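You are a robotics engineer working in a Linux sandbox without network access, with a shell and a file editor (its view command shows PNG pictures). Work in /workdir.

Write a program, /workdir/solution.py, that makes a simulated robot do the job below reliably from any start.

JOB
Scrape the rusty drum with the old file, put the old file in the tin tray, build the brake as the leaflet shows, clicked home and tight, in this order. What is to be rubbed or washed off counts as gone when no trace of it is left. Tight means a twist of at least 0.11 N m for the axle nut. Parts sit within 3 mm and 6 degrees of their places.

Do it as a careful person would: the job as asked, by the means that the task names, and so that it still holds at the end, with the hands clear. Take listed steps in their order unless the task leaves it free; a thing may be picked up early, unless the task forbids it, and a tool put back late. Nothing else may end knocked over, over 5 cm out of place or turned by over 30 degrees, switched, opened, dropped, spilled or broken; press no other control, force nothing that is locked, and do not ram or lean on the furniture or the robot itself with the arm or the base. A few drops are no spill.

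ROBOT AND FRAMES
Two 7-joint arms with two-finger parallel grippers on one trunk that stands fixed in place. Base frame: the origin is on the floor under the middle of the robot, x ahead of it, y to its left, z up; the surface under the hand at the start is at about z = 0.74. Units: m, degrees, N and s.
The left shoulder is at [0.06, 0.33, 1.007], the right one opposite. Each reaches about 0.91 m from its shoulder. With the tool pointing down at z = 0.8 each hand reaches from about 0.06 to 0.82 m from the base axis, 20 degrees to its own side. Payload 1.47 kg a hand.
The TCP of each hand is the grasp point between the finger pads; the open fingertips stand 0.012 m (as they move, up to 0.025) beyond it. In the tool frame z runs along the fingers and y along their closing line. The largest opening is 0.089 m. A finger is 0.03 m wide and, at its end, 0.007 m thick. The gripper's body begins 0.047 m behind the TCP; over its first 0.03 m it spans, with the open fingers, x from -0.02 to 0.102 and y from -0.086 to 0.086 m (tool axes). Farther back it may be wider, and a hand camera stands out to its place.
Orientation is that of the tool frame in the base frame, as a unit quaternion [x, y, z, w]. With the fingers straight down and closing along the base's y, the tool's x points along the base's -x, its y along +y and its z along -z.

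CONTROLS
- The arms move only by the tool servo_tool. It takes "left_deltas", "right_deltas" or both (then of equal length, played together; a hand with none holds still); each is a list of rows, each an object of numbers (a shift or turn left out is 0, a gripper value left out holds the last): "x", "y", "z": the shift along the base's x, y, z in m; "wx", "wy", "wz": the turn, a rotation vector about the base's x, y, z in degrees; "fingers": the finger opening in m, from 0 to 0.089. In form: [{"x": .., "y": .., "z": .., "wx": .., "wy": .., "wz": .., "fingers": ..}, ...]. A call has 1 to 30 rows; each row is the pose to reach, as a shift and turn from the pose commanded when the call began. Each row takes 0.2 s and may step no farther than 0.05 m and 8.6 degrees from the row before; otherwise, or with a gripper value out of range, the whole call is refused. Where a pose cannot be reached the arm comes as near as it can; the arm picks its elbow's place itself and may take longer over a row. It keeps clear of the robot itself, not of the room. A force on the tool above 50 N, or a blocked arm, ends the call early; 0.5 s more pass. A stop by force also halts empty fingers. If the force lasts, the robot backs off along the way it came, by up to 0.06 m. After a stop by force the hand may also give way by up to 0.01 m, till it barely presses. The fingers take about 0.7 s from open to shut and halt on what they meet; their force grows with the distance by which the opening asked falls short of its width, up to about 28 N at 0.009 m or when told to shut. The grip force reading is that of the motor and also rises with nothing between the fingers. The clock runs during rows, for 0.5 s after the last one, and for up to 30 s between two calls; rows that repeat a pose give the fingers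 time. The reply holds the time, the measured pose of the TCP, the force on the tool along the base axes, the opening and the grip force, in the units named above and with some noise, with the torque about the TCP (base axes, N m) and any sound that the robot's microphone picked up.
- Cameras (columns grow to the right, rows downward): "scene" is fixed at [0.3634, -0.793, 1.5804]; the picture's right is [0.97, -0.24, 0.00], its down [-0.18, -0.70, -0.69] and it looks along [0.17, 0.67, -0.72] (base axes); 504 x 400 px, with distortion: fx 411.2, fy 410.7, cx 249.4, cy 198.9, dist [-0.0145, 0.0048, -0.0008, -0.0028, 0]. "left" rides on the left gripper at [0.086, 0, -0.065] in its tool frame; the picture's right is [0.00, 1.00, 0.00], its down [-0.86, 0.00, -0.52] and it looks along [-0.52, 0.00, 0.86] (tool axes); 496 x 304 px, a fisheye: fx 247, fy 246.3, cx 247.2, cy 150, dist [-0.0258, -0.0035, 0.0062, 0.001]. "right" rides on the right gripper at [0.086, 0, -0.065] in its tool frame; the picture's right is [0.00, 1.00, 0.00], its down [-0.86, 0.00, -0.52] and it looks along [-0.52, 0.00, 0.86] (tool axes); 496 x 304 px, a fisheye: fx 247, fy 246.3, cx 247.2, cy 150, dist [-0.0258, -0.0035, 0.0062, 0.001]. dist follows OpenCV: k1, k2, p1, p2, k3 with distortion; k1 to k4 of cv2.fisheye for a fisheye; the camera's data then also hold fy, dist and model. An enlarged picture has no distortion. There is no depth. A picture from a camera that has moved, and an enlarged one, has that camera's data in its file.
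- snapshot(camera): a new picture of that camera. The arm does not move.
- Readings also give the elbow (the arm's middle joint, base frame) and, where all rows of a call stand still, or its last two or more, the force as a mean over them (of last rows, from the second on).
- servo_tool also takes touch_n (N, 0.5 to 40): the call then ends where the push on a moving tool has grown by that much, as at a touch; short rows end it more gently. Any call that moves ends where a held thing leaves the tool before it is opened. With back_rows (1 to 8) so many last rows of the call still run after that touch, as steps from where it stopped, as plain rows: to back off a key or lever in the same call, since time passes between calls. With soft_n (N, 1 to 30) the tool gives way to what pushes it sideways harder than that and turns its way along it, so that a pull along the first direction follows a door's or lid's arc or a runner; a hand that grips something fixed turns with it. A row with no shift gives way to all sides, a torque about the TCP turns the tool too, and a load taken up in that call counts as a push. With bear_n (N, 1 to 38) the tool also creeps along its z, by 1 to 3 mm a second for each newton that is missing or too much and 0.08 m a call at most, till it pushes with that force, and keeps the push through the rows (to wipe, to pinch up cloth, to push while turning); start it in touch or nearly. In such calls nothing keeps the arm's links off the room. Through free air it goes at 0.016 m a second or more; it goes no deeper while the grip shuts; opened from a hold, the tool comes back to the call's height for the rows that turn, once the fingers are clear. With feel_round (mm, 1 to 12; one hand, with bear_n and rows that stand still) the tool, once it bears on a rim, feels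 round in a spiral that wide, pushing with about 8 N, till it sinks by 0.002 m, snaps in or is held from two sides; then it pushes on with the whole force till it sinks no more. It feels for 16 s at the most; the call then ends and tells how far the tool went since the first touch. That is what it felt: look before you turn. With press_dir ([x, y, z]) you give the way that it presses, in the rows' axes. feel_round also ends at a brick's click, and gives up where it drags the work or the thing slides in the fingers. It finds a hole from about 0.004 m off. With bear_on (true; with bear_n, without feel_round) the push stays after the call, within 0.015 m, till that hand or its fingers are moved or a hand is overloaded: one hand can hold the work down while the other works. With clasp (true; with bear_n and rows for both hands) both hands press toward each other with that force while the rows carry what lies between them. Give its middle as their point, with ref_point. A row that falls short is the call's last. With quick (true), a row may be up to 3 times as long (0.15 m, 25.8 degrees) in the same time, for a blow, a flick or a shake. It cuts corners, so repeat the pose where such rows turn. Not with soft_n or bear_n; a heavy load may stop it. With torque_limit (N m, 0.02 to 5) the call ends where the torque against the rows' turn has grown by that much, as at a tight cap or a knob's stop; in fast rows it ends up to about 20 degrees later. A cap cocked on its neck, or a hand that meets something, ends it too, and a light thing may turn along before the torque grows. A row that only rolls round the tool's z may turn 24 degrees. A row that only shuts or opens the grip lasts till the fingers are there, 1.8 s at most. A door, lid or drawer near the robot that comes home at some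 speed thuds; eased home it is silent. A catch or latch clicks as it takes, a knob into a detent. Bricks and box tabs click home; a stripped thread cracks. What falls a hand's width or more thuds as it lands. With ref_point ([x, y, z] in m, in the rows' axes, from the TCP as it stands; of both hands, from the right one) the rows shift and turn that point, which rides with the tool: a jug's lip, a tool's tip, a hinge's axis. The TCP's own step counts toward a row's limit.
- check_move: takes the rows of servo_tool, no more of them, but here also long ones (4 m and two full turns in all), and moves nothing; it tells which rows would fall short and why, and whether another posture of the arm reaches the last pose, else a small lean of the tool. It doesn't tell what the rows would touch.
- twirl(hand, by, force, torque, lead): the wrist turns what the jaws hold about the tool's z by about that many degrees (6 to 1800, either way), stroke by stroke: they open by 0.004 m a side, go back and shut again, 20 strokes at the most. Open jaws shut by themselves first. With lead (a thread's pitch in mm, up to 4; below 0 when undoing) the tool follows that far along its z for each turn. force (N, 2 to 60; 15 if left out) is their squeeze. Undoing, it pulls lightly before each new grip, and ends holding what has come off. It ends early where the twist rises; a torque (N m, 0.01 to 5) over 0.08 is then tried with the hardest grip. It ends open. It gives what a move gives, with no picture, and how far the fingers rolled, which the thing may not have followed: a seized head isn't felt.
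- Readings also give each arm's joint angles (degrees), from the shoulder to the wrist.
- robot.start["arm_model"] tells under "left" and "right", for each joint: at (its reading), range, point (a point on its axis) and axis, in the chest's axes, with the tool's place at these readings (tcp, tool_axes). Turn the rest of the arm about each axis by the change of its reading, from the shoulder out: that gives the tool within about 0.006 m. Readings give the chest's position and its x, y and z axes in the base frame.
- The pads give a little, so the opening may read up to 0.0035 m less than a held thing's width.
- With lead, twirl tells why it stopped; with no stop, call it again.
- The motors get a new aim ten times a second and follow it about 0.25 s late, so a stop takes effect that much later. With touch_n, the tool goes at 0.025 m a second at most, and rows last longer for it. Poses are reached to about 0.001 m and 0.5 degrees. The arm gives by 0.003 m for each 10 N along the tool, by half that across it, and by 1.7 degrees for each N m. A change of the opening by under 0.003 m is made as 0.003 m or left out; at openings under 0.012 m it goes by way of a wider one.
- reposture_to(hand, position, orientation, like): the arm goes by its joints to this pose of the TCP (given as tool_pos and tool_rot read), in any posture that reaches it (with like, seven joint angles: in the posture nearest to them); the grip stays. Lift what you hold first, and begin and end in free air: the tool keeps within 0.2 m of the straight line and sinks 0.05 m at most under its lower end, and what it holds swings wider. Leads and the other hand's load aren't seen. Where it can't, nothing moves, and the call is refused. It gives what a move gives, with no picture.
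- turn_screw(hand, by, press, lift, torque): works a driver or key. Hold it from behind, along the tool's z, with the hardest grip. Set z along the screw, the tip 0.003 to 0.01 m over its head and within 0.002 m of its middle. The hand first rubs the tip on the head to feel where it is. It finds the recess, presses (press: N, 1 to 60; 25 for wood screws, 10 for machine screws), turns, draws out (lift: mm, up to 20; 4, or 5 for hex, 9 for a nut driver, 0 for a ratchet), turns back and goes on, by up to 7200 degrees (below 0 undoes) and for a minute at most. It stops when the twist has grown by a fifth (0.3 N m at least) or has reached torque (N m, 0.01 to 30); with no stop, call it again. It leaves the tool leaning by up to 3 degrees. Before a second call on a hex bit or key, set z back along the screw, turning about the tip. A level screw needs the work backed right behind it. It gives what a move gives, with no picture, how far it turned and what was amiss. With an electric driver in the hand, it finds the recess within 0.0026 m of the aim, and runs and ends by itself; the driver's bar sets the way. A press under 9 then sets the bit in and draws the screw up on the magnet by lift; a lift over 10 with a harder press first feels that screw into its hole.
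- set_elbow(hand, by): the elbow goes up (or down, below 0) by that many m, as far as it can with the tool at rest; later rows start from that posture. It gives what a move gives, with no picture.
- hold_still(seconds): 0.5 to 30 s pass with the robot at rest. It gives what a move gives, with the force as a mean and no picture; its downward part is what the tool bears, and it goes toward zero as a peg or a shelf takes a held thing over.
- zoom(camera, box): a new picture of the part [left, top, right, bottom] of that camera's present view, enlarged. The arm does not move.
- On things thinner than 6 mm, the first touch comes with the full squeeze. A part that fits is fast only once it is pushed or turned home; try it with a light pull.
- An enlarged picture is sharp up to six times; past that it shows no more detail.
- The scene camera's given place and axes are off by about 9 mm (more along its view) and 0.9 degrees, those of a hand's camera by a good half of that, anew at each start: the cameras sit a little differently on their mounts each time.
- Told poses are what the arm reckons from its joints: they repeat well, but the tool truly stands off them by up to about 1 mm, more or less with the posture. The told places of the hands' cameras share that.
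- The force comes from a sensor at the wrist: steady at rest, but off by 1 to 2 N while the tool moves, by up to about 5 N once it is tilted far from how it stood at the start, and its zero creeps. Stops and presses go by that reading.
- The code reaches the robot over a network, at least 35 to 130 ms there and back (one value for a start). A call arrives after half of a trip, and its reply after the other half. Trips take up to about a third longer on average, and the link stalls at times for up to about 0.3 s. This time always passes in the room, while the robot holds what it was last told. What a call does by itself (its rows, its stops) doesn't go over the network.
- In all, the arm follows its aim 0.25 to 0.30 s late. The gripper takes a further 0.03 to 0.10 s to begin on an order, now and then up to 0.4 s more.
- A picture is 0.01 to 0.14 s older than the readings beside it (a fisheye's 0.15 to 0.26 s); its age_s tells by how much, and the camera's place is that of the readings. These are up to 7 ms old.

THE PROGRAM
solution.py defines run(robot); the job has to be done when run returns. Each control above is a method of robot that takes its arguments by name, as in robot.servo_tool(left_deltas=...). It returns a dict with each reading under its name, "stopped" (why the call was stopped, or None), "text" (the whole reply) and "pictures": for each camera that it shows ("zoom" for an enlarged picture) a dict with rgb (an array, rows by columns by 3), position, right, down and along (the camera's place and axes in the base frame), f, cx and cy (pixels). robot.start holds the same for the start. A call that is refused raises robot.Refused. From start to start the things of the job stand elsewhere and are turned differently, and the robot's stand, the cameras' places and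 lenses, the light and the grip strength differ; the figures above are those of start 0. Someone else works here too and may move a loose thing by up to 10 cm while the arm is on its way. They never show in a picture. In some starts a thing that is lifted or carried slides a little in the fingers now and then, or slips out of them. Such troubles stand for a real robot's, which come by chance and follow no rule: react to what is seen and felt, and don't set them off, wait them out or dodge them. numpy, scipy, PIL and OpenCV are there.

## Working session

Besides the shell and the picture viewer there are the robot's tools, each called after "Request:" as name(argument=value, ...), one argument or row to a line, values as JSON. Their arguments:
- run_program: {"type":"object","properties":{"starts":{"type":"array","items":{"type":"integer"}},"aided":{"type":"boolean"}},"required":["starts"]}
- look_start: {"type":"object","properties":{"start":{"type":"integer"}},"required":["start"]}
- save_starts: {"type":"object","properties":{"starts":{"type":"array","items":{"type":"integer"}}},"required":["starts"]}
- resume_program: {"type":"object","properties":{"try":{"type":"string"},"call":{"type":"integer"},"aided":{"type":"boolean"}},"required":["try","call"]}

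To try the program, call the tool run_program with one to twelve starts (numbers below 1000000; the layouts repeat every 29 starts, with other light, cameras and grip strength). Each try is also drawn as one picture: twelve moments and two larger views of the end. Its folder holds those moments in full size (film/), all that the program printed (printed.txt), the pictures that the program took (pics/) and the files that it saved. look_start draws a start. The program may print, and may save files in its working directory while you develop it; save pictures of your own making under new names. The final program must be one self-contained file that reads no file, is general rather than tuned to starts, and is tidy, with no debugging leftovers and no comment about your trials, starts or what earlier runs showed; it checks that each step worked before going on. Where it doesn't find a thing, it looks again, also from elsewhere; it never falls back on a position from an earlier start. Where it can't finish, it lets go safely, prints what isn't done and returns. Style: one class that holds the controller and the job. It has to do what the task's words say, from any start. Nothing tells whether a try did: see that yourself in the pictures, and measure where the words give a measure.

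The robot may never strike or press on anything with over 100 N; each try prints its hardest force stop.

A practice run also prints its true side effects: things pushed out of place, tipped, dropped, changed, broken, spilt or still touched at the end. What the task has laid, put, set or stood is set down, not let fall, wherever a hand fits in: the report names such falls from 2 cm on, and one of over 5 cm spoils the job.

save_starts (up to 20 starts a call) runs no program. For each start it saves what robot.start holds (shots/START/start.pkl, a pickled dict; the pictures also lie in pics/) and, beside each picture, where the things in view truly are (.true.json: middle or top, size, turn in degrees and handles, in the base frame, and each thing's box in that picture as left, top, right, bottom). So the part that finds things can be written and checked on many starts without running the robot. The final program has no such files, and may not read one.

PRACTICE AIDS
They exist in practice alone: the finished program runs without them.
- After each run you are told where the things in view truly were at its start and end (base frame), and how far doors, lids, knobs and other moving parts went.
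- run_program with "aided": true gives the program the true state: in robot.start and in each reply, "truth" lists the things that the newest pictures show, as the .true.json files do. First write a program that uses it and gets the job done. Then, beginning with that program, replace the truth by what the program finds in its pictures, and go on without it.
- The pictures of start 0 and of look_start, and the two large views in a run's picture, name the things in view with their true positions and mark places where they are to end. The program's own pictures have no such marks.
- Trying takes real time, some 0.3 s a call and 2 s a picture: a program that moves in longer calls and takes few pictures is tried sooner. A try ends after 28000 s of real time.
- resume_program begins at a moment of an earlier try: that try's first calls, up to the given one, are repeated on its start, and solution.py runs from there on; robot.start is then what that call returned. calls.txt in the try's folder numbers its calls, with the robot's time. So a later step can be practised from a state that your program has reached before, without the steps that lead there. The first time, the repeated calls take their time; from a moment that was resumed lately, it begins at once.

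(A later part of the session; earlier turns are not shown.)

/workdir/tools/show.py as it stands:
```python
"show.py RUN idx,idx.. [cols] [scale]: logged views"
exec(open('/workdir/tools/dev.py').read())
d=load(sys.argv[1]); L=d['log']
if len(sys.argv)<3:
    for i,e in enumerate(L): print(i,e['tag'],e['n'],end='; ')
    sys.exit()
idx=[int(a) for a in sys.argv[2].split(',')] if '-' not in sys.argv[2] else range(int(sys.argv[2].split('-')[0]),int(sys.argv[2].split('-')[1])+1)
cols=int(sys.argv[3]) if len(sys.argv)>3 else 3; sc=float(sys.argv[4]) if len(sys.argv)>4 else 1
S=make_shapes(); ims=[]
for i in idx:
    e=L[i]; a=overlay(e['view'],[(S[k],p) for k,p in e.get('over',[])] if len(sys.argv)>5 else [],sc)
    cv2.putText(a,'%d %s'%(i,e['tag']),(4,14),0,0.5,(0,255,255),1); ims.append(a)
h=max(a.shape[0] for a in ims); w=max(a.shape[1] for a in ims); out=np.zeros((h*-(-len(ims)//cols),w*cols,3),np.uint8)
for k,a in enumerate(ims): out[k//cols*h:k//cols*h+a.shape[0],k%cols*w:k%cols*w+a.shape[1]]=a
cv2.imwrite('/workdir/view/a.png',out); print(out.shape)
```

```bash
cd /workdir && awk '/CHECKPOINT 13bearing/{f=1} f' runs/043_start12/detail.txt | grep -v '^ \.\|posture off\|unloaded' | cut -c1-135 | head -100
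```

```text
== CHECKPOINT 13bearing call 1012 t1747
   [155] glance bearing [0.6 0.  0. ] [-0.  0. -0.] q 0.91
#1024 t1780 picked bearing lean 30 left [612.2 590.5 800. ] F [ 0.2 -1.   1.7] w 38.2
   #1025 servo: stopped in row 4 (left hand): the held thing left the tool
Looking again: a thing slipped out of the fingers
#1075 t1845 surveyed
   [170] glance bearing [ 0.7 -0.4  0.1] [-0.  0. -0.] q 0.91
#1087 t1878 picked bearing lean 30 left [721.5 315.2 800.4] F [-0.1 -1.1  1.4] w 39.4
   [171] held bearing [ 0.9 -0.5  0.8] [-0.2 -0.6 -0.1] q 0.92
#1097 t1892   touch left off [ 0.7 -0.3 59.3] [-0.2 -0.1 -0.1] F [ 1.5 -1.9  0.2] w 39.4
#1104 t1911   press 6 {'upright': np.False_} left off [ 0.6 -0.1  0.1] [-0.3 -0.4  0.1] F [ 0.3 -0.2  4.9] w 38.6
   [172] glance bearing [ 0.3 -0.8  0.6] [0.  0.5 0. ] q 0.89
== CHECKPOINT 14spacer call 1110 t1917
   [173] glance spacer [ 0.   0.  -0.1] [-0.  0.  0.] q 0.95
#1122 t1935 picked spacer lean 0 left [537.4 461.8 812.3] F [ 0.  -1.1  1.3] w 23.0
   [174] held spacer [ 0.2 -0.3  0.2] [ 0.1  0.3 -0. ] q 0.96
#1131 t1948   touch left off [ 0.7 -0.  -0.2] [-0.2  0.1 -0.1] F [ 0.3 -0.9  2.8] w 23.0
#1132 t1950   press 6 {'upright': np.False_} left off [ 0.7 -0.  -0.2] [-0.2  0.1 -0.1] F [-1.2 -0.3  6.1] w 23.0
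   [175] glance spacer [ 0.5 -0.1 -0.2] [0.  0.2 0. ] q 0.94
== CHECKPOINT 15mount_drum call 1137 t1955
   [176] drum [  -1.2 -408.4  -59.6] yaw 87.1
   [178] glance drum [ 0.8  0.4 -0.9] [-0.  -0.1 -0.1] q 0.74
#1155 t1985 grabbed right off [0.4 0.2 0.1] [ 0.  -0.1  0. ] F [0.5 0.1 0.6] w 51.9
   [179] drum [  25.8 -212.1  -59.6] yaw 87.8
   [181] glance drum [ 0.4  0.3 -0.5] [-0.2 -0.1  0.2] q 0.67
#1179 t2020 grabbed right off [ 0.1  0.1 -0.3] [-0.  -0.1  0.1] F [0.6 0.4 0.5] w 51.9
   [182] drum [  35.8 -208.8  -59.6] yaw 88.8
   [184] glance drum [ 0.8 -0.  -0.7] [0.2 0.1 0.1] q 0.72
#1202 t2049 grabbed right off [-0.1 -0.5 -0.9] [-0.2  0.2  0.4] F [1.4 0.3 0.2] w 9.4
   [185] glance drum [ 0.3 -0.5 -0.5] [-0.1  0.1  0.7] q 0.57
#1213 t2065 grabbed left off [-1.   0.6 -0.1] [-0.   0.3 -0.3] F [-0.9 -0.2  2.2] w 9.4
   carried [  35.3 -208.9  -44.6] lag [-0.8  0.6 -0. ] [ 0.  -0.6 -0.1] F [  0.4  -0.5 -10.3] [  1.8  -0.3 -10.5] w 9.4 9.4
   carried [  35.3 -208.9  115.4] lag [-0.8  0.5  0.6] [-0.1 -0.3 -0.6] F [ 0.4 -0.8 -9.6] [  1.8   0.  -11. ] w 9.4 9.4
   carried [  0.   0. 115.] lag [-0.4  0.5  0.7] [ 0.6 -0.6 -0.5] F [-0.3 -1.6 -9.2] [  2.1   0.  -11.2] w 9.4 9.4
   carried [ -0.   0. 101.] lag [-0.8  0.6  0.2] [ 0.7 -0.2 -0.4] F [ 1.  -1.9 -9.1] [  1.1   0.6 -11.2] w 9.4 9.4
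   [186] glance drum [ 0.4 -0.2 -1.6] [0.4 0.2 1. ] q 0.65
   [187] glance drum [ 1.4  0.4 -0.9] [0.1 0.3 0.2] q 0.7
   carried [  0.   0. 101.] lag [-0.5  0.4 -0.6] [ 0.2 -0.5 -1.2] F [ 0.3 -0.8 -9. ] [  1.6  -0.6 -11.8] w 9.4 9.4
   [188] glance drum [-0.4 -0.7 -0.9] [-0.  -0.1  0.2] q 0.62
   [189] glance drum [ 0.3 -0.2 -0.2] [-0.1  0.1  0. ] q 0.71
   carried [ 0.  0. 53.] lag [-0.9  0.4 -0.1] [ 0.  -0.4 -0.1] F [ 0.2  1.4 -8.8] [  1.6  -2.5 -11.7] w 9.4 9.4
   [190] glance drum [-0.8 -0.3  0.5] [-0.3  0.   0.2] q 0.64
   [191] glance drum [-0.   0.1  1.2] [-0.3  0.2  0. ] q 0.68
   carried [ 0.  0. 43.] lag [-1.1  0.4  0.1] [ 0.3 -0.5 -0. ] F [ 0.6  0.7 -9.5] [  1.   -1.9 -10.9] w 9.4 9.4
   carried [0.5 0.3 7. ] lag [0. 0. 0.] [0. 0. 0.] F [ 2.1  0.5 -8.8] [ 3.2 -0.8 -9.5] w 9.4 9.4
   carried [ 1.7  0.3 10. ] lag [-1.7 -0.4 -1.1] [-1.3 -0.1 -1.9] F [  0.7   0.1 -10.6] [  1.8  -1.  -11.4] w 9.4 9.4
   carried [0.8 0.2 6.6] lag [0. 0. 0.] [0. 0. 0.] F [-0.2  0.  -8.7] [ 2.2 -0.8 -9.4] w 9.4 9.4
   carried [-0.7  0.3 10. ] lag [-0.1 -0.2 -0.5] [ 0.6 -0.  -1.8] F [ 1.9 -0.5 -9.7] [  4.4  -0.9 -12.3] w 9.4 9.4
   carried [0.3 0.3 6.4] lag [0. 0. 0.] [0. 0. 0.] F [ 0.1  0.7 -7.6] [ 3.5 -0.5 -9.4] w 9.4 9.4
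   carried [0.3 0.3 3.4] lag [ 0.1 -0.   2.9] [0.1 0.1 3. ] F [ 0.5  1.3 -3.1] [ 2.6 -3.1 -4.5] w 9.4 9.4
== CHECKPOINT 16bearing call 1248 t2120
   [192] glance bearing [ 0.3  0.3 -0.1] [-0.  0.  0.] q 0.93
#1260 t2138 picked bearing lean 0 left [610.8 595.6 800.3] F [-0.3 -1.   1. ] w 39.8
   [193] held bearing [ 0.3 -0.5 -0.1] [-0.3 -0.2 -0. ] q 0.92
#1270 t2151   touch left off [-0.1  0.5  3.7] [0.  0.1 0.1] F [ 3.5 -3.  -5.1] w 39.8
#1277 t2165   press 6 {'upright': np.False_} left off [0.4 0.4 0.6] [-0.3 -0.   0.3] F [-1.2  0.1  5.4] w 38.2
   [194] glance bearing [0.1 0.  1.8] [-0.2  0.1 -0. ] q 0.92
== CHECKPOINT 17nut call 1284 t2173
   [195] glance nut [0.2 0.2 0. ] [-0.  0. -1.] q 0.86
#1299 t2199 picked nut lean 10 right [258.9 380.6 799.7] F [0.8 0.7 0.2] w 19.1
   #1300 servo: stopped in row 2 (right hand): the held thing left the tool
Looking again: a thing slipped out of the fingers
#1353 t2273 surveyed
   [210] glance nut [0.2 0.4 0.1] [-0.   0.  -1.1] q 0.88
#1367 t2302 picked nut lean 10 right [241.2 374.8 800.7] F [0.5 0.4 0.3] w 19.1
   [211] held nut [0.2 0.4 0. ] [ 0.  -2.6  0.1] q 0.84
#1385 t2327 set down right [ 340.9 -479.3 1066.9] F [0.2 0.2 0.6] w 34.3
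   [214] glance nut [ 0.4 -0.  -0.1] [-0.   0.  -1.3] q 0.93
#1399 t2356 picked nut lean 0 right [281.5 129.5 798.7] F [0.3 0.1 0.3] w 19.1
   [215] held nut [3.  0.2 1.1] [-0.  -0.3  0. ] q 0.65
   #1411 twirl: fingers rolled: 467.0 | strokes: 4 | stopped: the grip shut on nothing
   #1416 twirl: fingers rolled: 1.0 | strokes: 1 | stopped: the grip shut on nothing
   #1421 twirl: fingers rolled: 1.0 | strokes: 1 | stopped: the grip shut on nothing
   #1426 twirl: fingers rolled: 1.0 | strokes: 1 | stopped: the grip shut on nothing
   #1431 twirl: fingers rolled: 0.0 | strokes: 0 | stopped: the jaws are shut, and hold nothing
   #1436 twirl: fingers rolled: 0.0 | strokes: 0 | stopped: the grip shut on nothing
   #1441 twirl: fingers rolled: 0.0 | strokes: 0 | stopped: the jaws are shut, and hold nothing
   #1446 twirl: fingers rolled: 0.0 | strokes: 0 | stopped: the jaws are shut, and hold nothing
   #1451 twirl: fingers rolled: 0.0 | strokes: 0 | stopped: the jaws are shut, and hold nothing
Looking again: the nut is not tight
   [228] examine nut False [ 897.6 -527.3  744.7] tilt 0
   [230] examine nut False [ 895.5 -557.3  744.7] tilt 0
   [232] examine nut False [ 895.4 -589.3  744.7] tilt 0
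   [234] examine nut False [ 240.  -377.8  744.7] tilt 0
#1530 t2618 surveyed
   [238] glance nut [ 0.5 -0.1  0.1] [-0.   0.  -1.1] q 0.84
#1542 t2645 picked nut lean 0 right [513.5  40.5 915. ] F [0.5 0.5 1.1] w 19.1
   #1543 servo: stopped in row 2 (right hand): the held thing left the tool
Looking again: a thing slipped out of the fingers
   [251] examine nut False [ 893.4 -589.3  744.7] tilt 0
   [253] examine nut False [ 895.5 -559.3  744.7] tilt 0
   [255] examine nut False [ 899.6 -531.4  744.7] tilt 0
   [257] examine nut False [ 351.5 -580.   744.7] tilt 0
#1617 t2755 surveyed
   [261] glance nut [0.5 0.1 0.1] [-0.  -0.  -1.1] q 0.84
#1629 t2784 picked nut lean 0 right [513.4  40.2 916.2] F [0.7 0.5 1. ] w 19.1
   #1630 servo: stopped in row 2 (right hand): the held thing left the tool
Looking again: a thing slipped out of the fingers
   [274] examine nut False [ 893.4 -591.3  744.7] tilt 0
   [276] examine nut False [ 895.5 -561.3  744.7] tilt 0
```

```bash
cd /workdir && awk '/#1399 t2356 picked/{f=1} /#1426 twirl/{f=0} f' runs/043_start12/detail.txt | grep -v 'posture off' | cut -c1-135; echo; awk '/#1260 t2138 picked/{f=1} /CHECKPOINT 17nut/{f=0} f' runs/043_start12/detail.txt | sed -n '/held bearing/,$p' | cut -c1-135; python3 tools/show.py 043_start12 193,194,214,215,238,261 3 0.7 o
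```

```text
#1399 t2356 picked nut lean 0 right [281.5 129.5 798.7] F [0.3 0.1 0.3] w 19.1
 .#1400 t2358 servo r [280.7 130.  955.2] F [-0.1  0.1  0.6] M [-6 -7  0] w19.1 g28 n5 
 .#1401 t2360 repos r [511.4  41.7 955.6] F [0.5 0.1 0.5] M [-5  3 -1] w18.7 g28 n0 
 .#1402 t2362 servo r [513.9  39.2 933.5] F [0.1 0.  0.5] M [-3 -2  0] w18.7 g28 n2 
   [215] held nut [3.  0.2 1.1] [-0.  -0.3  0. ] q 0.65
 .#1405 t2364 servo r [511.4  37.4 928. ] F [0.2 0.3 0.4] M [-8 -2  0] w18.7 g28 n2 
 .#1406 t2365 servo r [510.8  38.6 926.9] F [0.4 0.  0.5] M [-3  1  0] w18.7 g29 n2 
 .#1407 t2366 servo r [511.6  39.  927.8] F [0.4 0.3 0.4] M [-8  1 -1] w18.7 g27 n2 
 .#1409 t2368 servo r [512.1  38.3 926.4] F [0.  0.  1.3] M [-3 -2  0] w18.7 g28 n2 {'touch_n': 3}
 .#1410 t2371 servo r [512.2  38.3 926.3] F [ 0.7 -0.3  5.1] M [ 1  0 -1] w18.7 g28 n8 {'bear_n': 5}
   #1411 twirl: fingers rolled: 467.0 | strokes: 4 | stopped: the grip shut on nothing
 .#1411 t2409 twirl r [512.4  40.2 921.7] F [0.6 0.2 1. ] M [-6  3  0] w0.0 g22 n0 
 .#1412 t2410 servo r [512.4  40.2 921.6] F [0.6 0.2 0.7] M [-7  4  0] w30.8 g0 n1 
 .#1413 t2411 servo r [512.5  40.2 921.7] F [0.3 0.2 0.7] M [-6  0  0] w30.8 g0 n2 
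 .#1414 t2412 servo r [512.9  41.  921.7] F [0.4 0.  0.7] M [-5  1  0] w30.8 g0 n2 
 .#1415 t2414 servo r [512.3  39.5 921.6] F [0.5 0.  0.5] M [-4  2  0] w30.8 g0 n2 
   #1416 twirl: fingers rolled: 1.0 | strokes: 1 | stopped: the grip shut on nothing
 .#1416 t2429 twirl r [513.   40.  922.7] F [ 0.4 -0.1  0.8] M [-2  1 -1] w0.0 g22 n0 
 .#1417 t2430 servo r [513.   40.  922.7] F [ 0.5 -0.1  0.9] M [-2  1 -1] w30.8 g0 n1 
 .#1418 t2431 servo r [512.8  39.9 921.3] F [0.3 0.  1. ] M [-3  0  0] w30.8 g0 n2 
 .#1419 t2432 servo r [512.3  41.1 922.2] F [0.3 0.2 0.7] M [-7  0 -1] w30.8 g0 n2 
 .#1420 t2433 servo r [512.4  40.  921.4] F [0.2 0.2 0.8] M [-7 -1  0] w30.8 g0 n2 
   #1421 twirl: fingers rolled: 1.0 | strokes: 1 | stopped: the grip shut on nothing
 .#1421 t2449 twirl r [513.   40.  922.5] F [0.4 0.4 0.6] M [-10   1  -1] w0.0 g22 n0 
 .#1422 t2450 servo r [513.   40.  922.5] F [0.6 0.2 0.7] M [-7  5 -1] w30.8 g0 n1 
 .#1423 t2451 servo r [513.1  39.9 921.7] F [0.3 0.3 0.8] M [-9  0 -1] w30.8 g0 n2 
 .#1424 t2452 servo r [512.6  41.1 921.5] F [0.5 0.3 0.7] M [-9  3 -1] w30.8 g0 n2 
 .#1425 t2453 servo r [511.6  40.5 921.4] F [0.5 0.3 0.6] M [-8  4 -1] w30.8 g0 n2 

   [193] held bearing [ 0.3 -0.5 -0.1] [-0.3 -0.2 -0. ] q 0.92
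 .#1266 t2146 servo l [513.1  39.3 928.5] F [-0.3 -0.9  1.4] M [17 -3  1] w39.8 g28 n2 
 .#1267 t2147 servo l [513.7  38.4 929.3] F [ 0.1 -0.8  1.1] M [15  2  1] w39.8 g28 n2 
 .#1268 t2148 servo l [513.   39.4 928.9] F [-0.3 -1.1  1.3] M [19 -3  1] w39.8 g28 n2 
 .#1270 t2151 servo l [513.   39.5 898.6] F [ 3.5 -3.  -5.1] M [14 -9  1] w39.8 g28 n2 {'touch_n': 3}
#1270 t2151   touch left off [-0.1  0.5  3.7] [0.  0.1 0.1] F [ 3.5 -3.  -5.1] w 39.8
 .#1271 t2155 servo l [513.7  39.1 896.8] F [0.5 0.3 5.9] M [ 15   2 -13] w38.6 g28 n14 {'bear_n': 7}
 .#1272 t2156 servo l [513.7  39.1 896.8] F [-0.4 -0.3  4.5] M [ 8 -8 -9] w38.6 g28 n3 
 .#1273 t2157 servo l [513.8  39.1 896.8] F [ 0.3 -0.7  2.4] M [ 7 -8 -4] w38.6 g28 n3 
#1273 t2157   unloaded left off [0.7 0.1 1.9] [ 0.5 -0.2 -0. ] F [ 0.3 -0.7  2.4] w 38.6
 .#1274 t2161 servo l [513.4  39.4 895.6] F [1.  0.5 5.5] M [ 17 -16  -2] w38.2 g28 n14 {'bear_n': 7}
 .#1275 t2162 servo l [513.4  39.4 895.6] F [-0.3 -0.1  4.6] M [ 15  -5 -10] w38.2 g28 n3 
 .#1276 t2163 servo l [513.5  39.4 895.5] F [-0.3 -0.1  2.6] M [ -8 -16   9] w38.2 g28 n3 
#1276 t2163   unloaded left off [0.4 0.4 0.6] [-0.2 -0.   0.3] F [-0.3 -0.1  2.6] w 38.2
 .#1277 t2165 servo l [513.5  39.4 895.5] F [-1.2  0.1  5.4] M [ 20 -10   8] w38.2 g28 n8 {'bear_n': 6}
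#1277 t2165   press 6 {'upright': np.False_} left off [0.4 0.4 0.6] [-0.3 -0.   0.3] F [-1.2  0.1  5.4] w 38.2
 .#1278 t2167 servo l [513.5  39.5 895.5] F [-1.7  0.5  5.3] M [ 13 -11  10] w38.2 g27 n3 
 .#1279 t2168 servo l [513.6  39.5 895.5] F [-1.4  0.8  3.7] M [  8 -13   7] w38.2 g28 n3 
 .#1280 t2169 servo l [513.6  39.5 895.4] F [ 1.1 -1.7 -1. ] M [ 7 -1 -2] w38.2 g28 n3 
#1280 t2169   unloaded left off [0.5 0.5 0.5] [-0.2 -0.   0.3] F [ 1.1 -1.7 -1. ] w 38.2
 .#1281 t2170 servo l [513.6  39.4 896.6] F [-0.3 -1.4  1.9] M [24 -3  1] w45.2 g0 n1 
 .#1282 t2172 servo l [513.2  39.5 940.6] F [-0.3 -1.4  2. ] M [23 -4  2] w45.2 g0 n3 
   [194] glance bearing [0.1 0.  1.8] [-0.2  0.1 -0. ] q 0.92
(694, 1041, 3)
```

View /workdir/view/a.png

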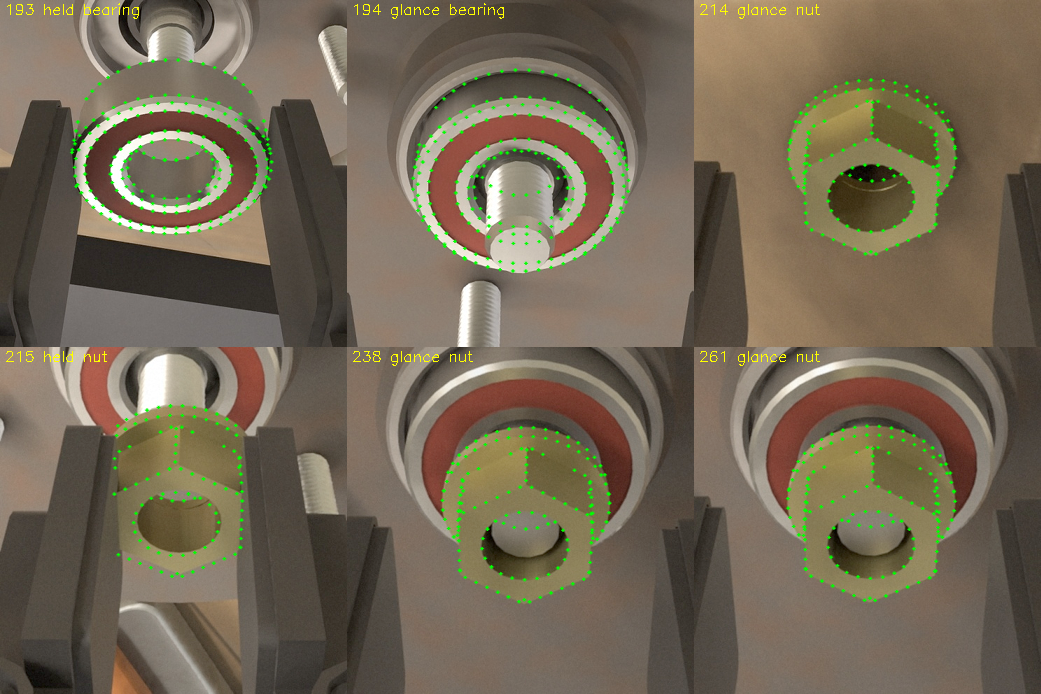

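```bash
cd /workdir && cat src/66_drum.py; awk '/CHECKPOINT 3turn/{f=1} f' runs/043_start11/detail.txt | grep -v 'posture off' | sed '/Looking again/q' | cut -c1-135 | tail -42
```

```text
    # ------------------------------------------------------------ moving the drum
    # It is too heavy for one hand, so it is dragged and tipped over on the table, and only carried with both.

    def clearance(self, drum, centres):
        """How far the drum's rim stays from everything else when it stands at each of these centres."""
        points = self.obstacles(drum)
        return KDTree(points[points[:, 2] < self.table + 80, :2]).query(np.array(centres)[..., :2])[0] - 97.5

    def grab(self, hand, drum, grip, width, back=45):
        """Takes hold of the drum with this grip, on a part of it that is this thick."""
        self.fingers(hand, opened(width, 14))
        self.travel(hand, drawn_back(drum["pose"] @ grip, back))
        pose, borne = self.glance(hand, drum, (1.5, 1.5, 0.5, 0.5, 0.5, 1))
        tool = (pose if borne is not None and borne > 0.5 else drum["pose"]) @ grip
        self.align(hand, drawn_back(tool, back - 10))
        self.reach(hand, tool)
        self.fingers(hand, 0)
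        if abs(self.width(hand) - width) > 3.5:
            self.release(hand, width)
            raise Surprise("the drum is not held")

    def release(self, hand, width, back=55):
        self.fingers(hand, opened(width, 14))
        self.follow({hand: between(self.aim[hand], drawn_back(self.aim[hand], back), 15)})

    def drag_drum(self, goal, slack):
        """Draws the drum by its hub to the goal, a pose on the table, and turns a stud toward the goal's x, within the slack."""
        hand = "right"
        for tries_left in range(5, -1, -1):
            drum = self.examine_big("drum", 115, 0)
            pose, level = drum["pose"], 35.5 if drum["pose"][2, 2] < 0 else 47.5
            way, spin = (goal - pose)[:3, 3] * [1, 1, 0], wrap(heading(goal[:3, 0]) - heading(pose[:3, 0]), 90)
            if norm(way) < 5 and abs(spin) < slack or not tries_left:
                return drum
            bends = [np.zeros(3)] if norm(way) > 2 * abs(spin) else list(max(25, abs(spin)) * compass(np.arange(0, 360, 30)))
            bend = max(bends, key=lambda bend: self.clearance(drum, pose[:3, 3] + way / 2 + bend))
            count = int(max(norm(way) + 2 * norm(bend), 3 * abs(spin)) / 6) + 4
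            moves = np.array([shift((way + 3 * unit(way)) * k + bend * np.sin(np.pi * k)) @ turn(spin * k * Z, pose[:3, 3])
                              for k in np.linspace(0, 1, count)])
            angles = grid(heading(pose[:3, 0]) + np.arange(0, 360, 15), (0, 10, 20))
            tools = [placed(downward(yaw, pitch), np.r_[pose[:2, 3], 0]) @ shift(0, 0, 12 - fingertip(52)) for yaw, pitch in angles]
            tools = [lifted(tool, self.table + level - apply(tool, corners_of(hand_boxes(52)[:1]))[:, 2].min()) for tool in tools]
            fair = [self.room(tool, hand_boxes(66), self.obstacles(), 2) > 1 for tool in tools]
            paths = [[drawn_back(tool, 45), *(moves[[0, count // 2, -1]] @ tool)] for tool in tools]
            tool = tools[self.choose("drag the drum", hand, paths, np.where(fair, angles[:, 1] / 5, np.inf), hand_boxes(66),
                                     self.obstacles(drum))]
            self.grab(hand, drum, inv(pose) @ tool, 52)
            tool, free = self.aim[hand], self.force(hand)
            self.follow({hand: [lifted(tool, 2.5), *(lifted(move @ tool, 5) for move in moves), *[moves[-1] @ tool] * 2]})
            self.unload(hand, free)
            self.release(hand, 52)
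            drum["pose"] = moves[-1] @ pose

    def tipping(self, drum, foot, gaps=(5, 3, 1.5)):
        """The grips on rim, side stud and top stud by which the drum is tipped over from this pose on the table."""
        poses, points = foot @ roll_over(), self.obstacles(drum)
        rims = [inv(OPEN_UP) @ placed(downward(90, pitch), (-93.5, 0, 60 + pitch / 4)) for pitch in (0, 10, 20)]
        rim = rims[self.choose("tip the drum", "right", [poses[:85:21] @ grip for grip in rims], np.arange(3.0),
                               hand_boxes(22), points)]
        out = Y * np.sign(apply(inv(poses[84]), self.arm["left"]["shoulder"])[1])
        outward = heading(apply(poses[84], STUD * out) - self.arm["left"]["shoulder"])
        sides = [stud_grip(out, unit(compass(outward + yaw) - slope * Z) @ poses[84, :3, :3], side)
                 for yaw, slope, side in grid((-10, 0, 10, 20, 30), (0.25, 0.35, 0.5, 0.7), (-1, 1))]
        paths = [[drawn_back(poses[84] @ grip, back) for back in (0, 55)] for grip in sides]
        near = np.vstack([points, apply(poses[84], self.shapes["drum"]["skin"])])
        sides = [(cost, sides[i]) for cost, i in self.easiest("left", paths, 0, hand_boxes(24), near)]
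        tops = [stud_grip(-X, (turn(-yaw * Z) @ turn(-slope * Y))[:3, :3] @ -Z, -1)
                for yaw, slope in grid(np.arange(-24, 25, 6), (48, 42, 36))]
        paths = [[drawn_back(poses[84] @ grip, 45), *(poses[84::24] @ grip), drawn_back(poses[180] @ grip, 20)] for grip in tops]
        tops = [(cost, tops[i]) for cost, i in self.easiest("right", paths, 0, hand_boxes(24), points, 10)]
        for gap in gaps:
            _, side, top = easiest_pair(sides, tops, 55, gap)
            if side is not None:
                return poses, rim, side, top
        raise Trouble("there is no way to lower the drum")

    def stand_drum(self):
        """Draws the drum to where it is near enough to be scraped and has room to be tipped over."""
        (drum,) = self.all("drum")
        feet = [self.on_bench(x, -240) @ turn(yaw * Z) for x, yaw in grid(np.arange(-20, 101, 10), (-90, -82, -98))]
        gaps = [self.clearance(drum, apply(foot, grid(spaced(0, 170, 20), [0], [0]))).min() for foot in feet]
        for i in np.argsort(np.arange(len(feet)) / 10 - np.minimum(gaps, 22)):
            with suppress(Trouble):
                self.tipping(drum, shift(6, -4, 0) @ feet[i], [5])
                break
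        else:
            raise Trouble("there is no room to turn the drum over")
        return self.drag_drum(feet[i], 3)

    def turn_drum(self):
        """Turns the drum studs up: the right hand tips it on edge, the left one steadies it, the right one lowers it."""
        if self.all("drum")[0]["pose"][2, 2] > 0:
            return
        drum = self.stand_drum()
        spin = wrap(heading(drum["pose"][:3, 0]) + 90, 90) - 90
        poses, rim, side, top = self.tipping(drum, shift(drum["pose"][:2, 3], self.table) @ turn(spin * Z))
        drum["pose"] = poses[0]
        self.grab("right", drum, rim, 7.3)
        poses = self.aim["right"] @ inv(poses[0] @ rim) @ poses
        path = [lifted(poses[tilt] @ rim, -np.interp(tilt, (20, 50), (0.5, 2.5))) for tilt in (*range(2, 40, 2), *range(42, 85, 3))]
        self.follow({"right": path})
        drum["pose"] = poses[84]
        try:
            self.grab("left", drum, side, 9.4, 55)
        except Trouble:
            self.follow({"right": path[::-1]})
            self.release("right", 7.3)
            drum["pose"] = poses[0]
            raise
        self.release("right", 7.3)
        self.grab("right", drum, top, 9.4)
        self.release("left", 9.4, 90)
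        off = shift((self.aim["right"] - poses[84] @ top)[:2, 3], 0)
        self.follow({"right": [off @ pose @ top for pose in poses[87::3]] + [lifted(off @ poses[180] @ top, -2)] * 2})
        self.release("right", 9.4)
        drum["pose"] = off @ poses[180]
        self.park("left")
        self.examine_big("drum", 115, 0)

    def carrying(self, drum, start, goal):
        """Grips on opposite studs by which both hands can carry the drum from start to goal, and their cost."""
        poses, options = np.array([start, lifted(start, 175), lifted(goal, 112), goal]), {}
        points = np.vstack([self.obstacles(drum), apply(start, self.shapes["drum"]["skin"])])
        for hand, out in ("left", Y), ("right", -Y):
            grips = np.array([stud_grip(out, turn(yaw * Z)[:3, :3] @ unit(-out * slope - Z), 1)
                              for yaw, slope in grid(np.arange(-60, 61, 15), (0.5, 0.75, 1, 1.3))])
            paths = np.array([[drawn_back(start @ grip, 45), *(poses @ grip), drawn_back(goal @ grip, 45)] for grip in grips])
            lever = norm((drawn_back(paths, 110)[..., :3, 3] - self.arm[hand]["shoulder"])[..., :2]).max(1)
            options[hand] = [(cost, grips[i]) for cost, i in self.easiest(
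                hand, paths, (np.maximum(lever - 650, 0) / 40) ** 2, hand_boxes(24), points)]
        cost, *grips = easiest_pair(options["left"], options["right"], 45, 5)
        return cost, dict(zip(options, grips))

    def carry(self, drum, goal, step=6, **options):
        """Takes the drum, which both hands hold, straight to the goal, slowly enough for a stretched arm to keep up."""
        way, grips = between(drum["pose"], goal, step), {hand: inv(drum["pose"]) @ aim for hand, aim in self.aim.items()}
        self.follow({hand: [pose @ grip for pose in way] for hand, grip in grips.items()}, **options)
        drum["pose"] = placed(goal, np.mean([apply(self.aim[hand], inv(grip)[:3, 3]) for hand, grip in grips.items()], 0))

    def check_carried(self, drum):
        """Looks with both cameras how the drum truly hangs."""
        seen = [self.glance(hand, drum, (3, 3, 4, 2, 2, 2), span=8) for hand in self.arm]
        steps = [np.r_[(pose - drum["pose"])[:3, 3], twist(drum["pose"], pose)] for pose, borne in seen if (borne or 0) > 0.45]
        if steps:
            step = np.mean(steps, 0)
            drum["pose"] = shift(step[:3]) @ turn(step[3:], drum["pose"][:3, 3]) @ drum["pose"]

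    def lower_drum(self, drum, goal):
        """Lowers the carried drum over the spindle, and feels about wherever it comes to rest early."""
        for height in (98, 98, 50):
            self.carry(drum, lifted(goal, height))
            self.check_carried(drum)
        self.carry(drum, lifted(goal, 40))
        offsets, lowest = [], np.inf
        while True:
            self.carry(drum, placed(goal, np.r_[drum["pose"][:2, 3], goal[2, 3] - 4]), 4, touch_n=8)
            short = (drum["pose"] - goal)[2, 3]
            if short < lowest - 2:
                centre, lowest = drum["pose"][:3, 3].copy(), short
                offsets = [radius * compass(way) for radius, way in grid((1.2, 2.4), (0, 180, 90, 270, 45, 225, 135, 315))]
            if short < 3.5 or not offsets:
                return short < 3.5
            self.carry(drum, placed(goal, centre + offsets.pop(0) + 3 * Z))

    def lift_drum(self, drum, start, goal):
        """Carries the drum onto the spindle, or back if it does not go on; tells which."""
        self.carry(drum, lifted(start, 15), 3)
        self.carry(drum, lifted(start, 175))
        self.carry(drum, lifted(goal, 112))
        if self.lower_drum(drum, goal):
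            return True
        for pose in lifted(goal, 112), lifted(start, 175), lifted(start, 20):
            self.carry(drum, pose)
        self.carry(drum, lifted(start, -10), 4, touch_n=8)
        return False

    def mount_drum(self, place):
        """Brings the drum next to the plate, lifts it by two studs and sets it on."""
        self.turn_drum()
        (drum,), goal = self.all("drum"), self.plate @ place
        spots = [self.on_bench(*radius * compass(way)[:2]) for radius, way in grid((212, 225), np.arange(-130, -69, 10))]
        spots = [spot for spot in spots if self.clearance(drum, np.linspace(spot[:3, 3], drum["pose"][:3, 3], 12)).min()
                 > min(8, self.clearance(drum, drum["pose"][:3, 3]) - 1) and self.clearance(drum, spot[:3, 3]) > 8]
        least, spot = min(((self.carrying(drum, spot, goal)[0], spot) for spot in spots), key=lambda option: option[0],
                          default=(np.inf, None))
        for slack in (20, 6):
            if np.isfinite(least):
                drum = self.drag_drum(spot, slack)
            yaw = heading(drum["pose"][:3, 0])
            start = drum["pose"] = drum["pose"] @ turn((wrap(yaw, 90) - yaw) * Z)
            goal = placed(start, goal[:3, 3])
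            cost, grips = self.carrying(drum, start, goal)
            if cost < least + 1.5:
                break
        if not np.isfinite(cost):
            raise Trouble("there is no way to lift the drum")
        self.park("left")
        for hand in ("right", "left"):
            self.grab(hand, drum, grips[hand], 9.4)
        free = {hand: self.force(hand) for hand in grips}
        try:
            seated = self.lift_drum(drum, start, goal)
        except Surprise:
            for hand in grips:
                if self.width(hand) > 5:
                    self.move(hand, placed(self.tool(hand), np.r_[self.tool(hand)[:2, 3], self.table + 70]), touch_n=12)
            raise
        self.carry(drum, lifted(drum["pose"], -3), 1)
        for hand in grips:
            self.unload(hand, free[hand])
        for hand in grips:
            self.release(hand, 9.4)
        drum["pose"] = goal if seated else start
        if not seated:
            raise Surprise("the drum does not go on")
        drum["fixed"] = True
== CHECKPOINT 3turn_drum call 413 t863
 .#414 t869 repos r [ 606.2 -184.   939.6] F [ 0.2 -0.6  0.6] M [13  6  1] w88.8 g0 n0 
 .#417 t873 repos r [ 556.2 -152.6  917. ] F [ 0.1 -0.9  1.2] M [17 13  6] w88.8 g0 n0 
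   [80] drum [  17.4 -237.6   13.2] yaw -81.0
 .#420 t877 servo r [ 556.2 -152.7  917. ] F [ 0.3 -0.8  1.2] M [16 15  5] w21.6 g0 n1 
 .#421 t879 repos r [ 616.2 -104.9  880.2] F [ 0.  -0.5  0.2] M [10  1 -1] w21.6 g0 n0 
 .#422 t880 servo r [ 616.  -104.5  844.4] F [ 0.3 -0.6  0.2] M [12  6  0] w21.6 g0 n3 
   [82] glance drum [0.9 0.8 0.3] [-0.2  0.   0.1] q 0.89
 .#425 t883 servo r [ 616.7 -104.4  835.8] F [ 0.3 -0.5  0.1] M [10  5  0] w21.6 g0 n2 
 .#426 t884 servo r [ 615.7 -103.5  834.5] F [ 0.4 -0.5  0.1] M [10  6  0] w21.6 g0 n2 
 .#427 t885 servo r [ 617.3 -103.7  835.6] F [ 0.2 -0.6  0.1] M [11  4  0] w21.6 g0 n2 
 .#428 t887 servo r [ 616.4 -104.2  799.3] F [ 0.2 -0.4  0.2] M [8 4 0] w21.6 g0 n2 {'touch_n': 4}
 .#429 t888 servo r [ 616.4 -105.3  799.6] F [-0.4 -2.3  0.6] M [-27  -3 -32] w7.2 g28 n1 
#429 t888 grabbed right off [-0.2 -1.3 -0.5] [-0.5 -0.1 -0.3] F [-0.4 -2.3  0.6] w 7.2
 .#430 t894 servo r [ 632.  -198.2  926.4] F [ 0.2 -1.6  0.7] M [-48  -7 -16] w7.2 g28 n30 
 .#431 t896 servo r [ 638.5 -238.1  928.6] F [ 1.9 -2.5  0.8] M [-35 -14   0] w7.2 g28 n4 
 .#432 t897 servo l [ 339.9  479.8 1067.4] F [ 0.5  0.  -0.1] M [-1  8 -1] w23.2 g0 n1 
 .#433 t900 repos l [ 591.3  364.  1042.3] F [-0.1 -0.6 -0.6] M [11 -3  3] w23.2 g0 n0 
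 .#434 t903 repos l [ 515.6 -181.   920. ] F [ 0.2  0.2 -0.3] M [-2  0 -3] w23.2 g0 n0 
 .#435 t904 servo l [ 513.5 -182.1  847.6] F [-0.1  0.2 -0.1] M [-2  0 -2] w23.2 g0 n4 
   [83] glance drum [ 0.1 -0.3 -0. ] [0.  0.1 0.2] q 0.38
 .#438 t906 servo l [ 524.3 -184.8  846.5] F [-0.2 -0.1 -0.2] M [ 0 -1  3] w23.2 g0 n2 
 .#439 t908 servo l [ 523.1 -186.1  845. ] F [ 0.   0.4 -0.1] M [-2  1 -6] w23.2 g0 n2 
 .#440 t909 servo l [ 523.6 -184.6  846.1] F [ 0.2  0.4 -0.3] M [-4 -1 -7] w23.2 g0 n2 
 .#441 t912 servo l [ 564.9 -198.6  835.2] F [ 0.1  0.3 -0.4] M [-3 -3 -4] w23.2 g0 n3 {'touch_n': 4}
 .#442 t914 servo l [ 564.4 -198.8  833.1] F [-1.8 -1.2 -4.6] M [ 16  19 -14] w9.6 g28 n1 
#442 t914 grabbed left off [-0.7 -0.  -2. ] [ 0.4  0.4 -0.4] F [-1.8 -1.2 -4.6] w 9.6
 .#443 t915 servo r [ 637.9 -237.2  928. ] F [-0.1 -1.1  0.5] M [-6 -3 -4] w21.2 g0 n1 
 .#444 t916 servo r [ 646.8 -291.3  933.7] F [-0.1 -1.1  0.4] M [-4 -2 -4] w21.2 g0 n4 
 .#445 t917 servo r [ 647.  -291.1  933.6] F [-0.1 -1.   0.4] M [-4 -2 -4] w24.0 g0 n1 
 .#446 t919 servo r [ 621.6 -293.1 1181. ] F [ 0.1 -1.1  0.4] M [-5 -1 -1] w24.0 g0 n7 
 .#447 t921 repos r [ 574.9 -200.6 1007.7] F [-0.4  0.   0.1] M [ 2 -4  0] w24.0 g0 n0 
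 .#448 t923 repos r [ 576.  -156.8 1180. ] F [0.3 0.  0.6] M [ 9  5 -5] w24.0 g0 n0 
 .#449 t926 servo r [ 622.4 -141.4  921.5] F [0.4 0.  0.9] M [12  6 -6] w24.0 g0 n10 
   [84] glance drum [ 2.6  0.6 -0.1] [ 0.1 -0.1 -0.6] q 0.25
 .#452 t928 servo r [ 624.  -148.3  915.6] F [0.4 0.1 0.5] M [ 6  5 -6] w24.0 g0 n2 
 .#453 t929 servo r [ 624.7 -149.3  916.6] F [0.5 0.  0.6] M [ 8  6 -6] w24.0 g0 n2 
 .#454 t930 servo r [ 623.6 -148.9  915.5] F [0.5 0.  0.7] M [10  7 -6] w24.0 g0 n2 
 .#455 t932 servo r [ 626.2 -163.2  905.2] F [ 0.4 -0.1  0.8] M [12  6 -5] w24.0 g0 n2 {'touch_n': 4}
 .#456 t933 servo r [ 623.  -149.4  915.1] F [0.3 0.1 0.7] M [ 8  5 -5] w24.0 g0 n2 
Looking again: the fingers met something
```

```bash
cd /workdir && for f in runs/04[03]_start*/detail.txt; do echo -n "$f" | cut -c6-16 | tr '\n' ' '; awk '/CHECKPOINT 3turn/{f=1} /CHECKPOINT 4cyl/{f=0} f' $f | grep 'glance drum\|grabbed' | tail -4 | sed 's/#[0-9]* t[0-9]* grabbed \([lr]\)[a-z]* off \(\[[^]]*\]\) \[[^]]*\] F \(\[[^]]*\]\).*/\1\2 F\3/; s/ *\[[0-9]*\] glance drum \(\[[^]]*\]\) \[[^]]*\] q/g\1/' | tr '\n' ' ' | sed 's/  */ /g'; echo; done; python3 tools/show.py 043_start11 83,84 2 1.1 o
```

```text
040_start10 g[-0.1 0.2 -0.3] 0.42 l[-0.9 -0.2 -1.6] F[-3.7 1.9 -0.7] g[ 3.5 1.1 -0.4] 0.52 r[-0.7 -0. -0.1] F[ 0.7 -0.2 0.3] 
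040_start12 g[-0. -1.5 -0.2] 0.33 l[-0.7 -0. -1.3] F[-1.4 -0.5 1.5] g[ 3. -1.2 -0.1] 0.47 r[-0. -0.9 -0.2] F[ 4.7 -1.6 -0.8] 
040_start14 g[-0. 0.2 -0.1] 0.35 l[-0.7 0.6 -1.9] F[-1.3 -0.4 0.1] g[ 2. -0.6 -0.2] 0.54 r[-0.2 0.3 -0.1] F[ 1.2 -0.5 0.5] 
040_start15 g[-0.9 -0.5 -0.1] 0.54 l[-0.2 -0.2 -0.7] F[-0.4 0.8 -3.3] g[ 1.6 0.6 -0.4] 0.55 r[0.2 0.1 0.3] F[1.8 0.9 0.4] 
040_start16 g[ 0.5 -0.6 -0.3] 0.48 l[-0.4 0.4 -1.2] F[-1.4 0.2 1.1] g[ 2. 0.7 -0.4] 0.54 r[ 0.2 0.3 -0.1] F[ 2.2 1. -1.1] 
040_start18 g[-1. -0.7 -0.3] 0.44 l[-0.8 -0.5 -1.6] F[-0.8 -0.7 0.4] g[ 1.9 -0.7 -0.1] 0.47 r[ 0.1 0.1 -1.1] F[ 3.1 -1.4 0. ] 
040_start3/ 
040_start5/ g[-1.5 -1.5 -0.5] 0.48 l[-0.7 0.3 -1.7] F[ 0.1 -0.3 0.9] g[ 0.7 -0.2 -0.1] 0.47 r[ 0.3 -0.3 -0.3] F[ 1.7 -0.5 1.3] 
043_start11 r[-0.2 -1.3 -0.5] F[-0.4 -2.3 0.6] g[ 0.1 -0.3 -0. ] 0.38 l[-0.7 -0. -2. ] F[-1.8 -1.2 -4.6] g[ 2.6 0.6 -0.1] 0.25 
043_start12 g[-0.6 -0.3 -0.3] 0.42 l[-0.7 -0.2 -1.4] F[-1.6 0. 1.9] g[ 1.4 0.2 -0.2] 0.46 r[ 0.3 -0.2 -0.7] F[ 4.6 -0.4 -0.9] 
043_start3/ g[ 0. -0.5 -0.5] 0.59 l[ 0.2 0.9 -0.7] F[-1.6 -0.3 0.1] g[ 1.2 -0.3 -0.2] 0.53 r[-0.1 0.2 -0.2] F[ 1.9 -0.1 0. ] 
043_start4/ g[ 0.2 -1. 0. ] 0.41 l[ 0.1 0.4 -0.9] F[ 0.4 -0.3 0.6] g[ 3.1 0.4 -0.1] 0.49 r[-0.3 -0.5 -0.9] F[ 0.8 -1.2 0. ] 
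043_start5/ g[-1.8 -0.7 -0.4] 0.48 l[-1.2 0.6 -1.7] F[0.6 0. 0.8] g[ 0.7 -0.1 -0.4] 0.5 r[ 0.5 0.3 -0.5] F[ 0.9 -0.6 1.4] 
043_start6/ g[-0.8 -0.3 -0.4] 0.44 l[-0.8 0.2 -1.6] F[-1.7 -0.1 0.6] g[ 2.1 -0.2 -0.2] 0.57 r[0.4 0.5 0. ] F[ 0.9 -0.7 0. ] 
043_start8/ g[-1. 0.1 -0. ] 0.44 l[-0.8 -0.2 -1.4] F[-2.1 -0.3 0.5] g[ 2.7 0.5 -0.2] 0.47 r[ 0.7 0.1 -0.5] F[ 3.8 -1.1 0.5] 
043_start9/ g[ 0.2 -0.5 0.2] 0.42 l[-0.6 -0.2 -1.3] F[ 0. -1.5 -2.9] g[ 2.5 -0.7 0.2] 0.5 r[ 1.1 -0.1 1.4] F[ 2.8 -0.4 2.4] 
(546, 1092, 3)
```

View /workdir/view/a.png

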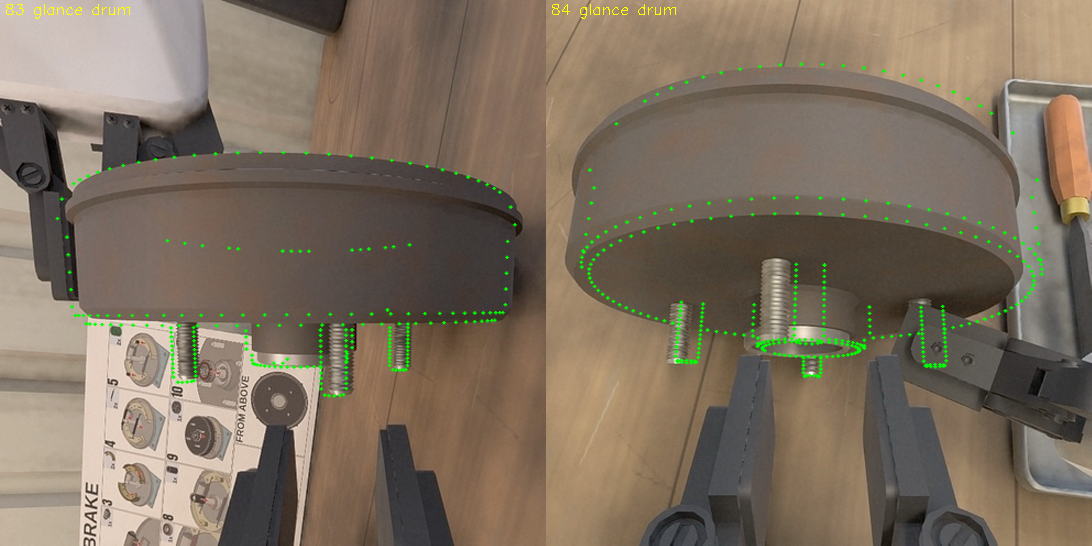

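```bash
cd /workdir
awk '/CHECKPOINT 8spring/{f=1} /Looking again/{f=0} f' runs/043_start6/detail.txt | sed -n '/173\] held/,$p' | grep -v 'posture off' | cut -c1-135 | sed -n '4,34p'; python3 tools/show.py 043_start6 170,173,174,191 2 1.0 o
```

```text
 .#932 t1619 servo l [473.   19.5 847.3] F [1.  0.4 0.8] M [-13  13   9] w10.5 g28 n2 
 .#934 t1621 servo l [473.   19.8 844. ] F [0.8 0.2 1.8] M [-8 12 10] w10.5 g28 n2 {'touch_n': 3}
#934 t1621   touch left off [-0.3 -0.1  9.8] [-0.2  0.  -0.4] F [0.8 0.2 1.8] w 10.5
 .#935 t1623 servo l [473.2  19.7 843.8] F [-0.3  1.3  5. ] M [-9 14  9] w10.5 g28 n8 {'bear_n': 6}
#935 t1623   press 6 {'upright': np.True_} left off [-0.1 -0.2  9.6] [-0.  -0.1 -0.1] F [-0.3  1.3  5. ] w 10.5
   #936 servo: the left tool went since the first touch: [0.0014, 0.0007, -0.0093] | stopped in row 2 (left hand): it sank and bears ag
 .#936 t1628 servo l [474.8  20.1 834.5] F [0.7 1.  1.6] M [-15  16  12] w9.9 g28 n2 {'bear_n': 10, 'feel_round': 2}
#936 t1628   press 10 {'feel_round': 2} left off [1.5 0.2 0.3] [ 0.1 -0.3 -0.1] F [0.7 1.  1.6] w 9.9
 .#937 t1630 servo l [474.8  20.1 834.4] F [-2.4  3.2 14.9] M [-4 24 12] w9.9 g28 n8 {'bear_n': 14}
#937 t1630   press 14  left off [1.5 0.2 0.2] [ 0.3 -0.5 -0. ] F [-2.4  3.2 14.9] w 9.9
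 .#938 t1631 servo l [474.8  20.1 834.4] F [0.8 0.8 6.6] M [-6 18 15] w9.9 g28 n3 
 .#939 t1632 servo l [474.4  20.4 834.4] F [ 2.2 -0.1  3.6] M [-11  15  10] w9.9 g28 n3 
 .#940 t1634 servo l [474.1  20.4 834.4] F [0.6 0.7 2. ] M [-9 14 12] w9.9 g28 n3 
#940 t1634   unloaded left off [0.8 0.5 0.2] [ 0.2 -0.3 -0.1] F [0.6 0.7 2. ] w 9.9
 .#941 t1634 servo l [474.1  20.4 834.4] F [1.  0.5 1. ] M [-16  14  10] w14.9 g0 n1 
 .#942 t1636 servo l [474.9  20.2 874.7] F [1.  0.6 0.7] M [-16  12  10] w14.9 g0 n2 
   [174] glance spring [0.7 0.  0.1] [-0.  -0.   0.5] q 0.62
 .#945 t1638 servo l [474.9  20.3 874.4] F [1.  0.7 0.8] M [-18  13  10] w0.0 g23 n1 
 .#946 t1639 servo l [474.2  20.6 991.3] F [0.9 0.6 0.9] M [-17  12  10] w0.0 g22 n4 
 .#947 t1641 repos l [473.   40.4 990.1] F [1.1 0.5 1.1] M [-9 16  1] w0.0 g23 n0 
 .#948 t1643 servo l [473.8  39.6 862.1] F [0.8 0.5 1.1] M [-9 14  1] w0.0 g23 n6 
 .#949 t1644 servo l [472.9  40.3 862. ] F [0.8 0.5 0.9] M [-8 13  1] w0.0 g23 n2 
 .#950 t1645 servo l [473.9  39.5 861.3] F [0.8 0.5 1.2] M [-8 12  1] w0.0 g23 n2 
 .#951 t1646 servo l [472.8  40.4 861.4] F [0.8 0.6 0.8] M [-10  12   1] w0.0 g23 n2 
 .#952 t1647 servo l [473.2  40.1 850.8] F [0.8 0.9 1.7] M [-11  17   1] w0.0 g23 n2 {'touch_n': 3}
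 .#953 t1649 servo l [473.2  40.  850.8] F [-0.8  1.6  7.9] M [-9 15  2] w0.0 g22 n8 {'bear_n': 8}
#953 t1649   press 8  left off [ 0.  -0.  -0.9] [0. 0. 0.] F [-0.8  1.6  7.9] w 0.0
 .#954 t1652 servo l [473.2  40.  850.8] F [-4.7  4.3 22.4] M [-2 27  2] w0.0 g22 n8 {'bear_n': 20}
#954 t1652   press 20  left off [ 0.  -0.  -0.9] [0. 0. 0.] F [-4.7  4.3 22.4] w 0.0
 .#955 t1654 servo l [473.1  40.1 850.7] F [-7.2  7.5 32.5] M [ 8 33 -3] w0.0 g23 n8 {'bear_n': 30}
#955 t1654   press 30  left off [-0.1  0.1 -1. ] [0. 0. 0.] F [-7.2  7.5 32.5] w 0.0
(992, 992, 3)
```

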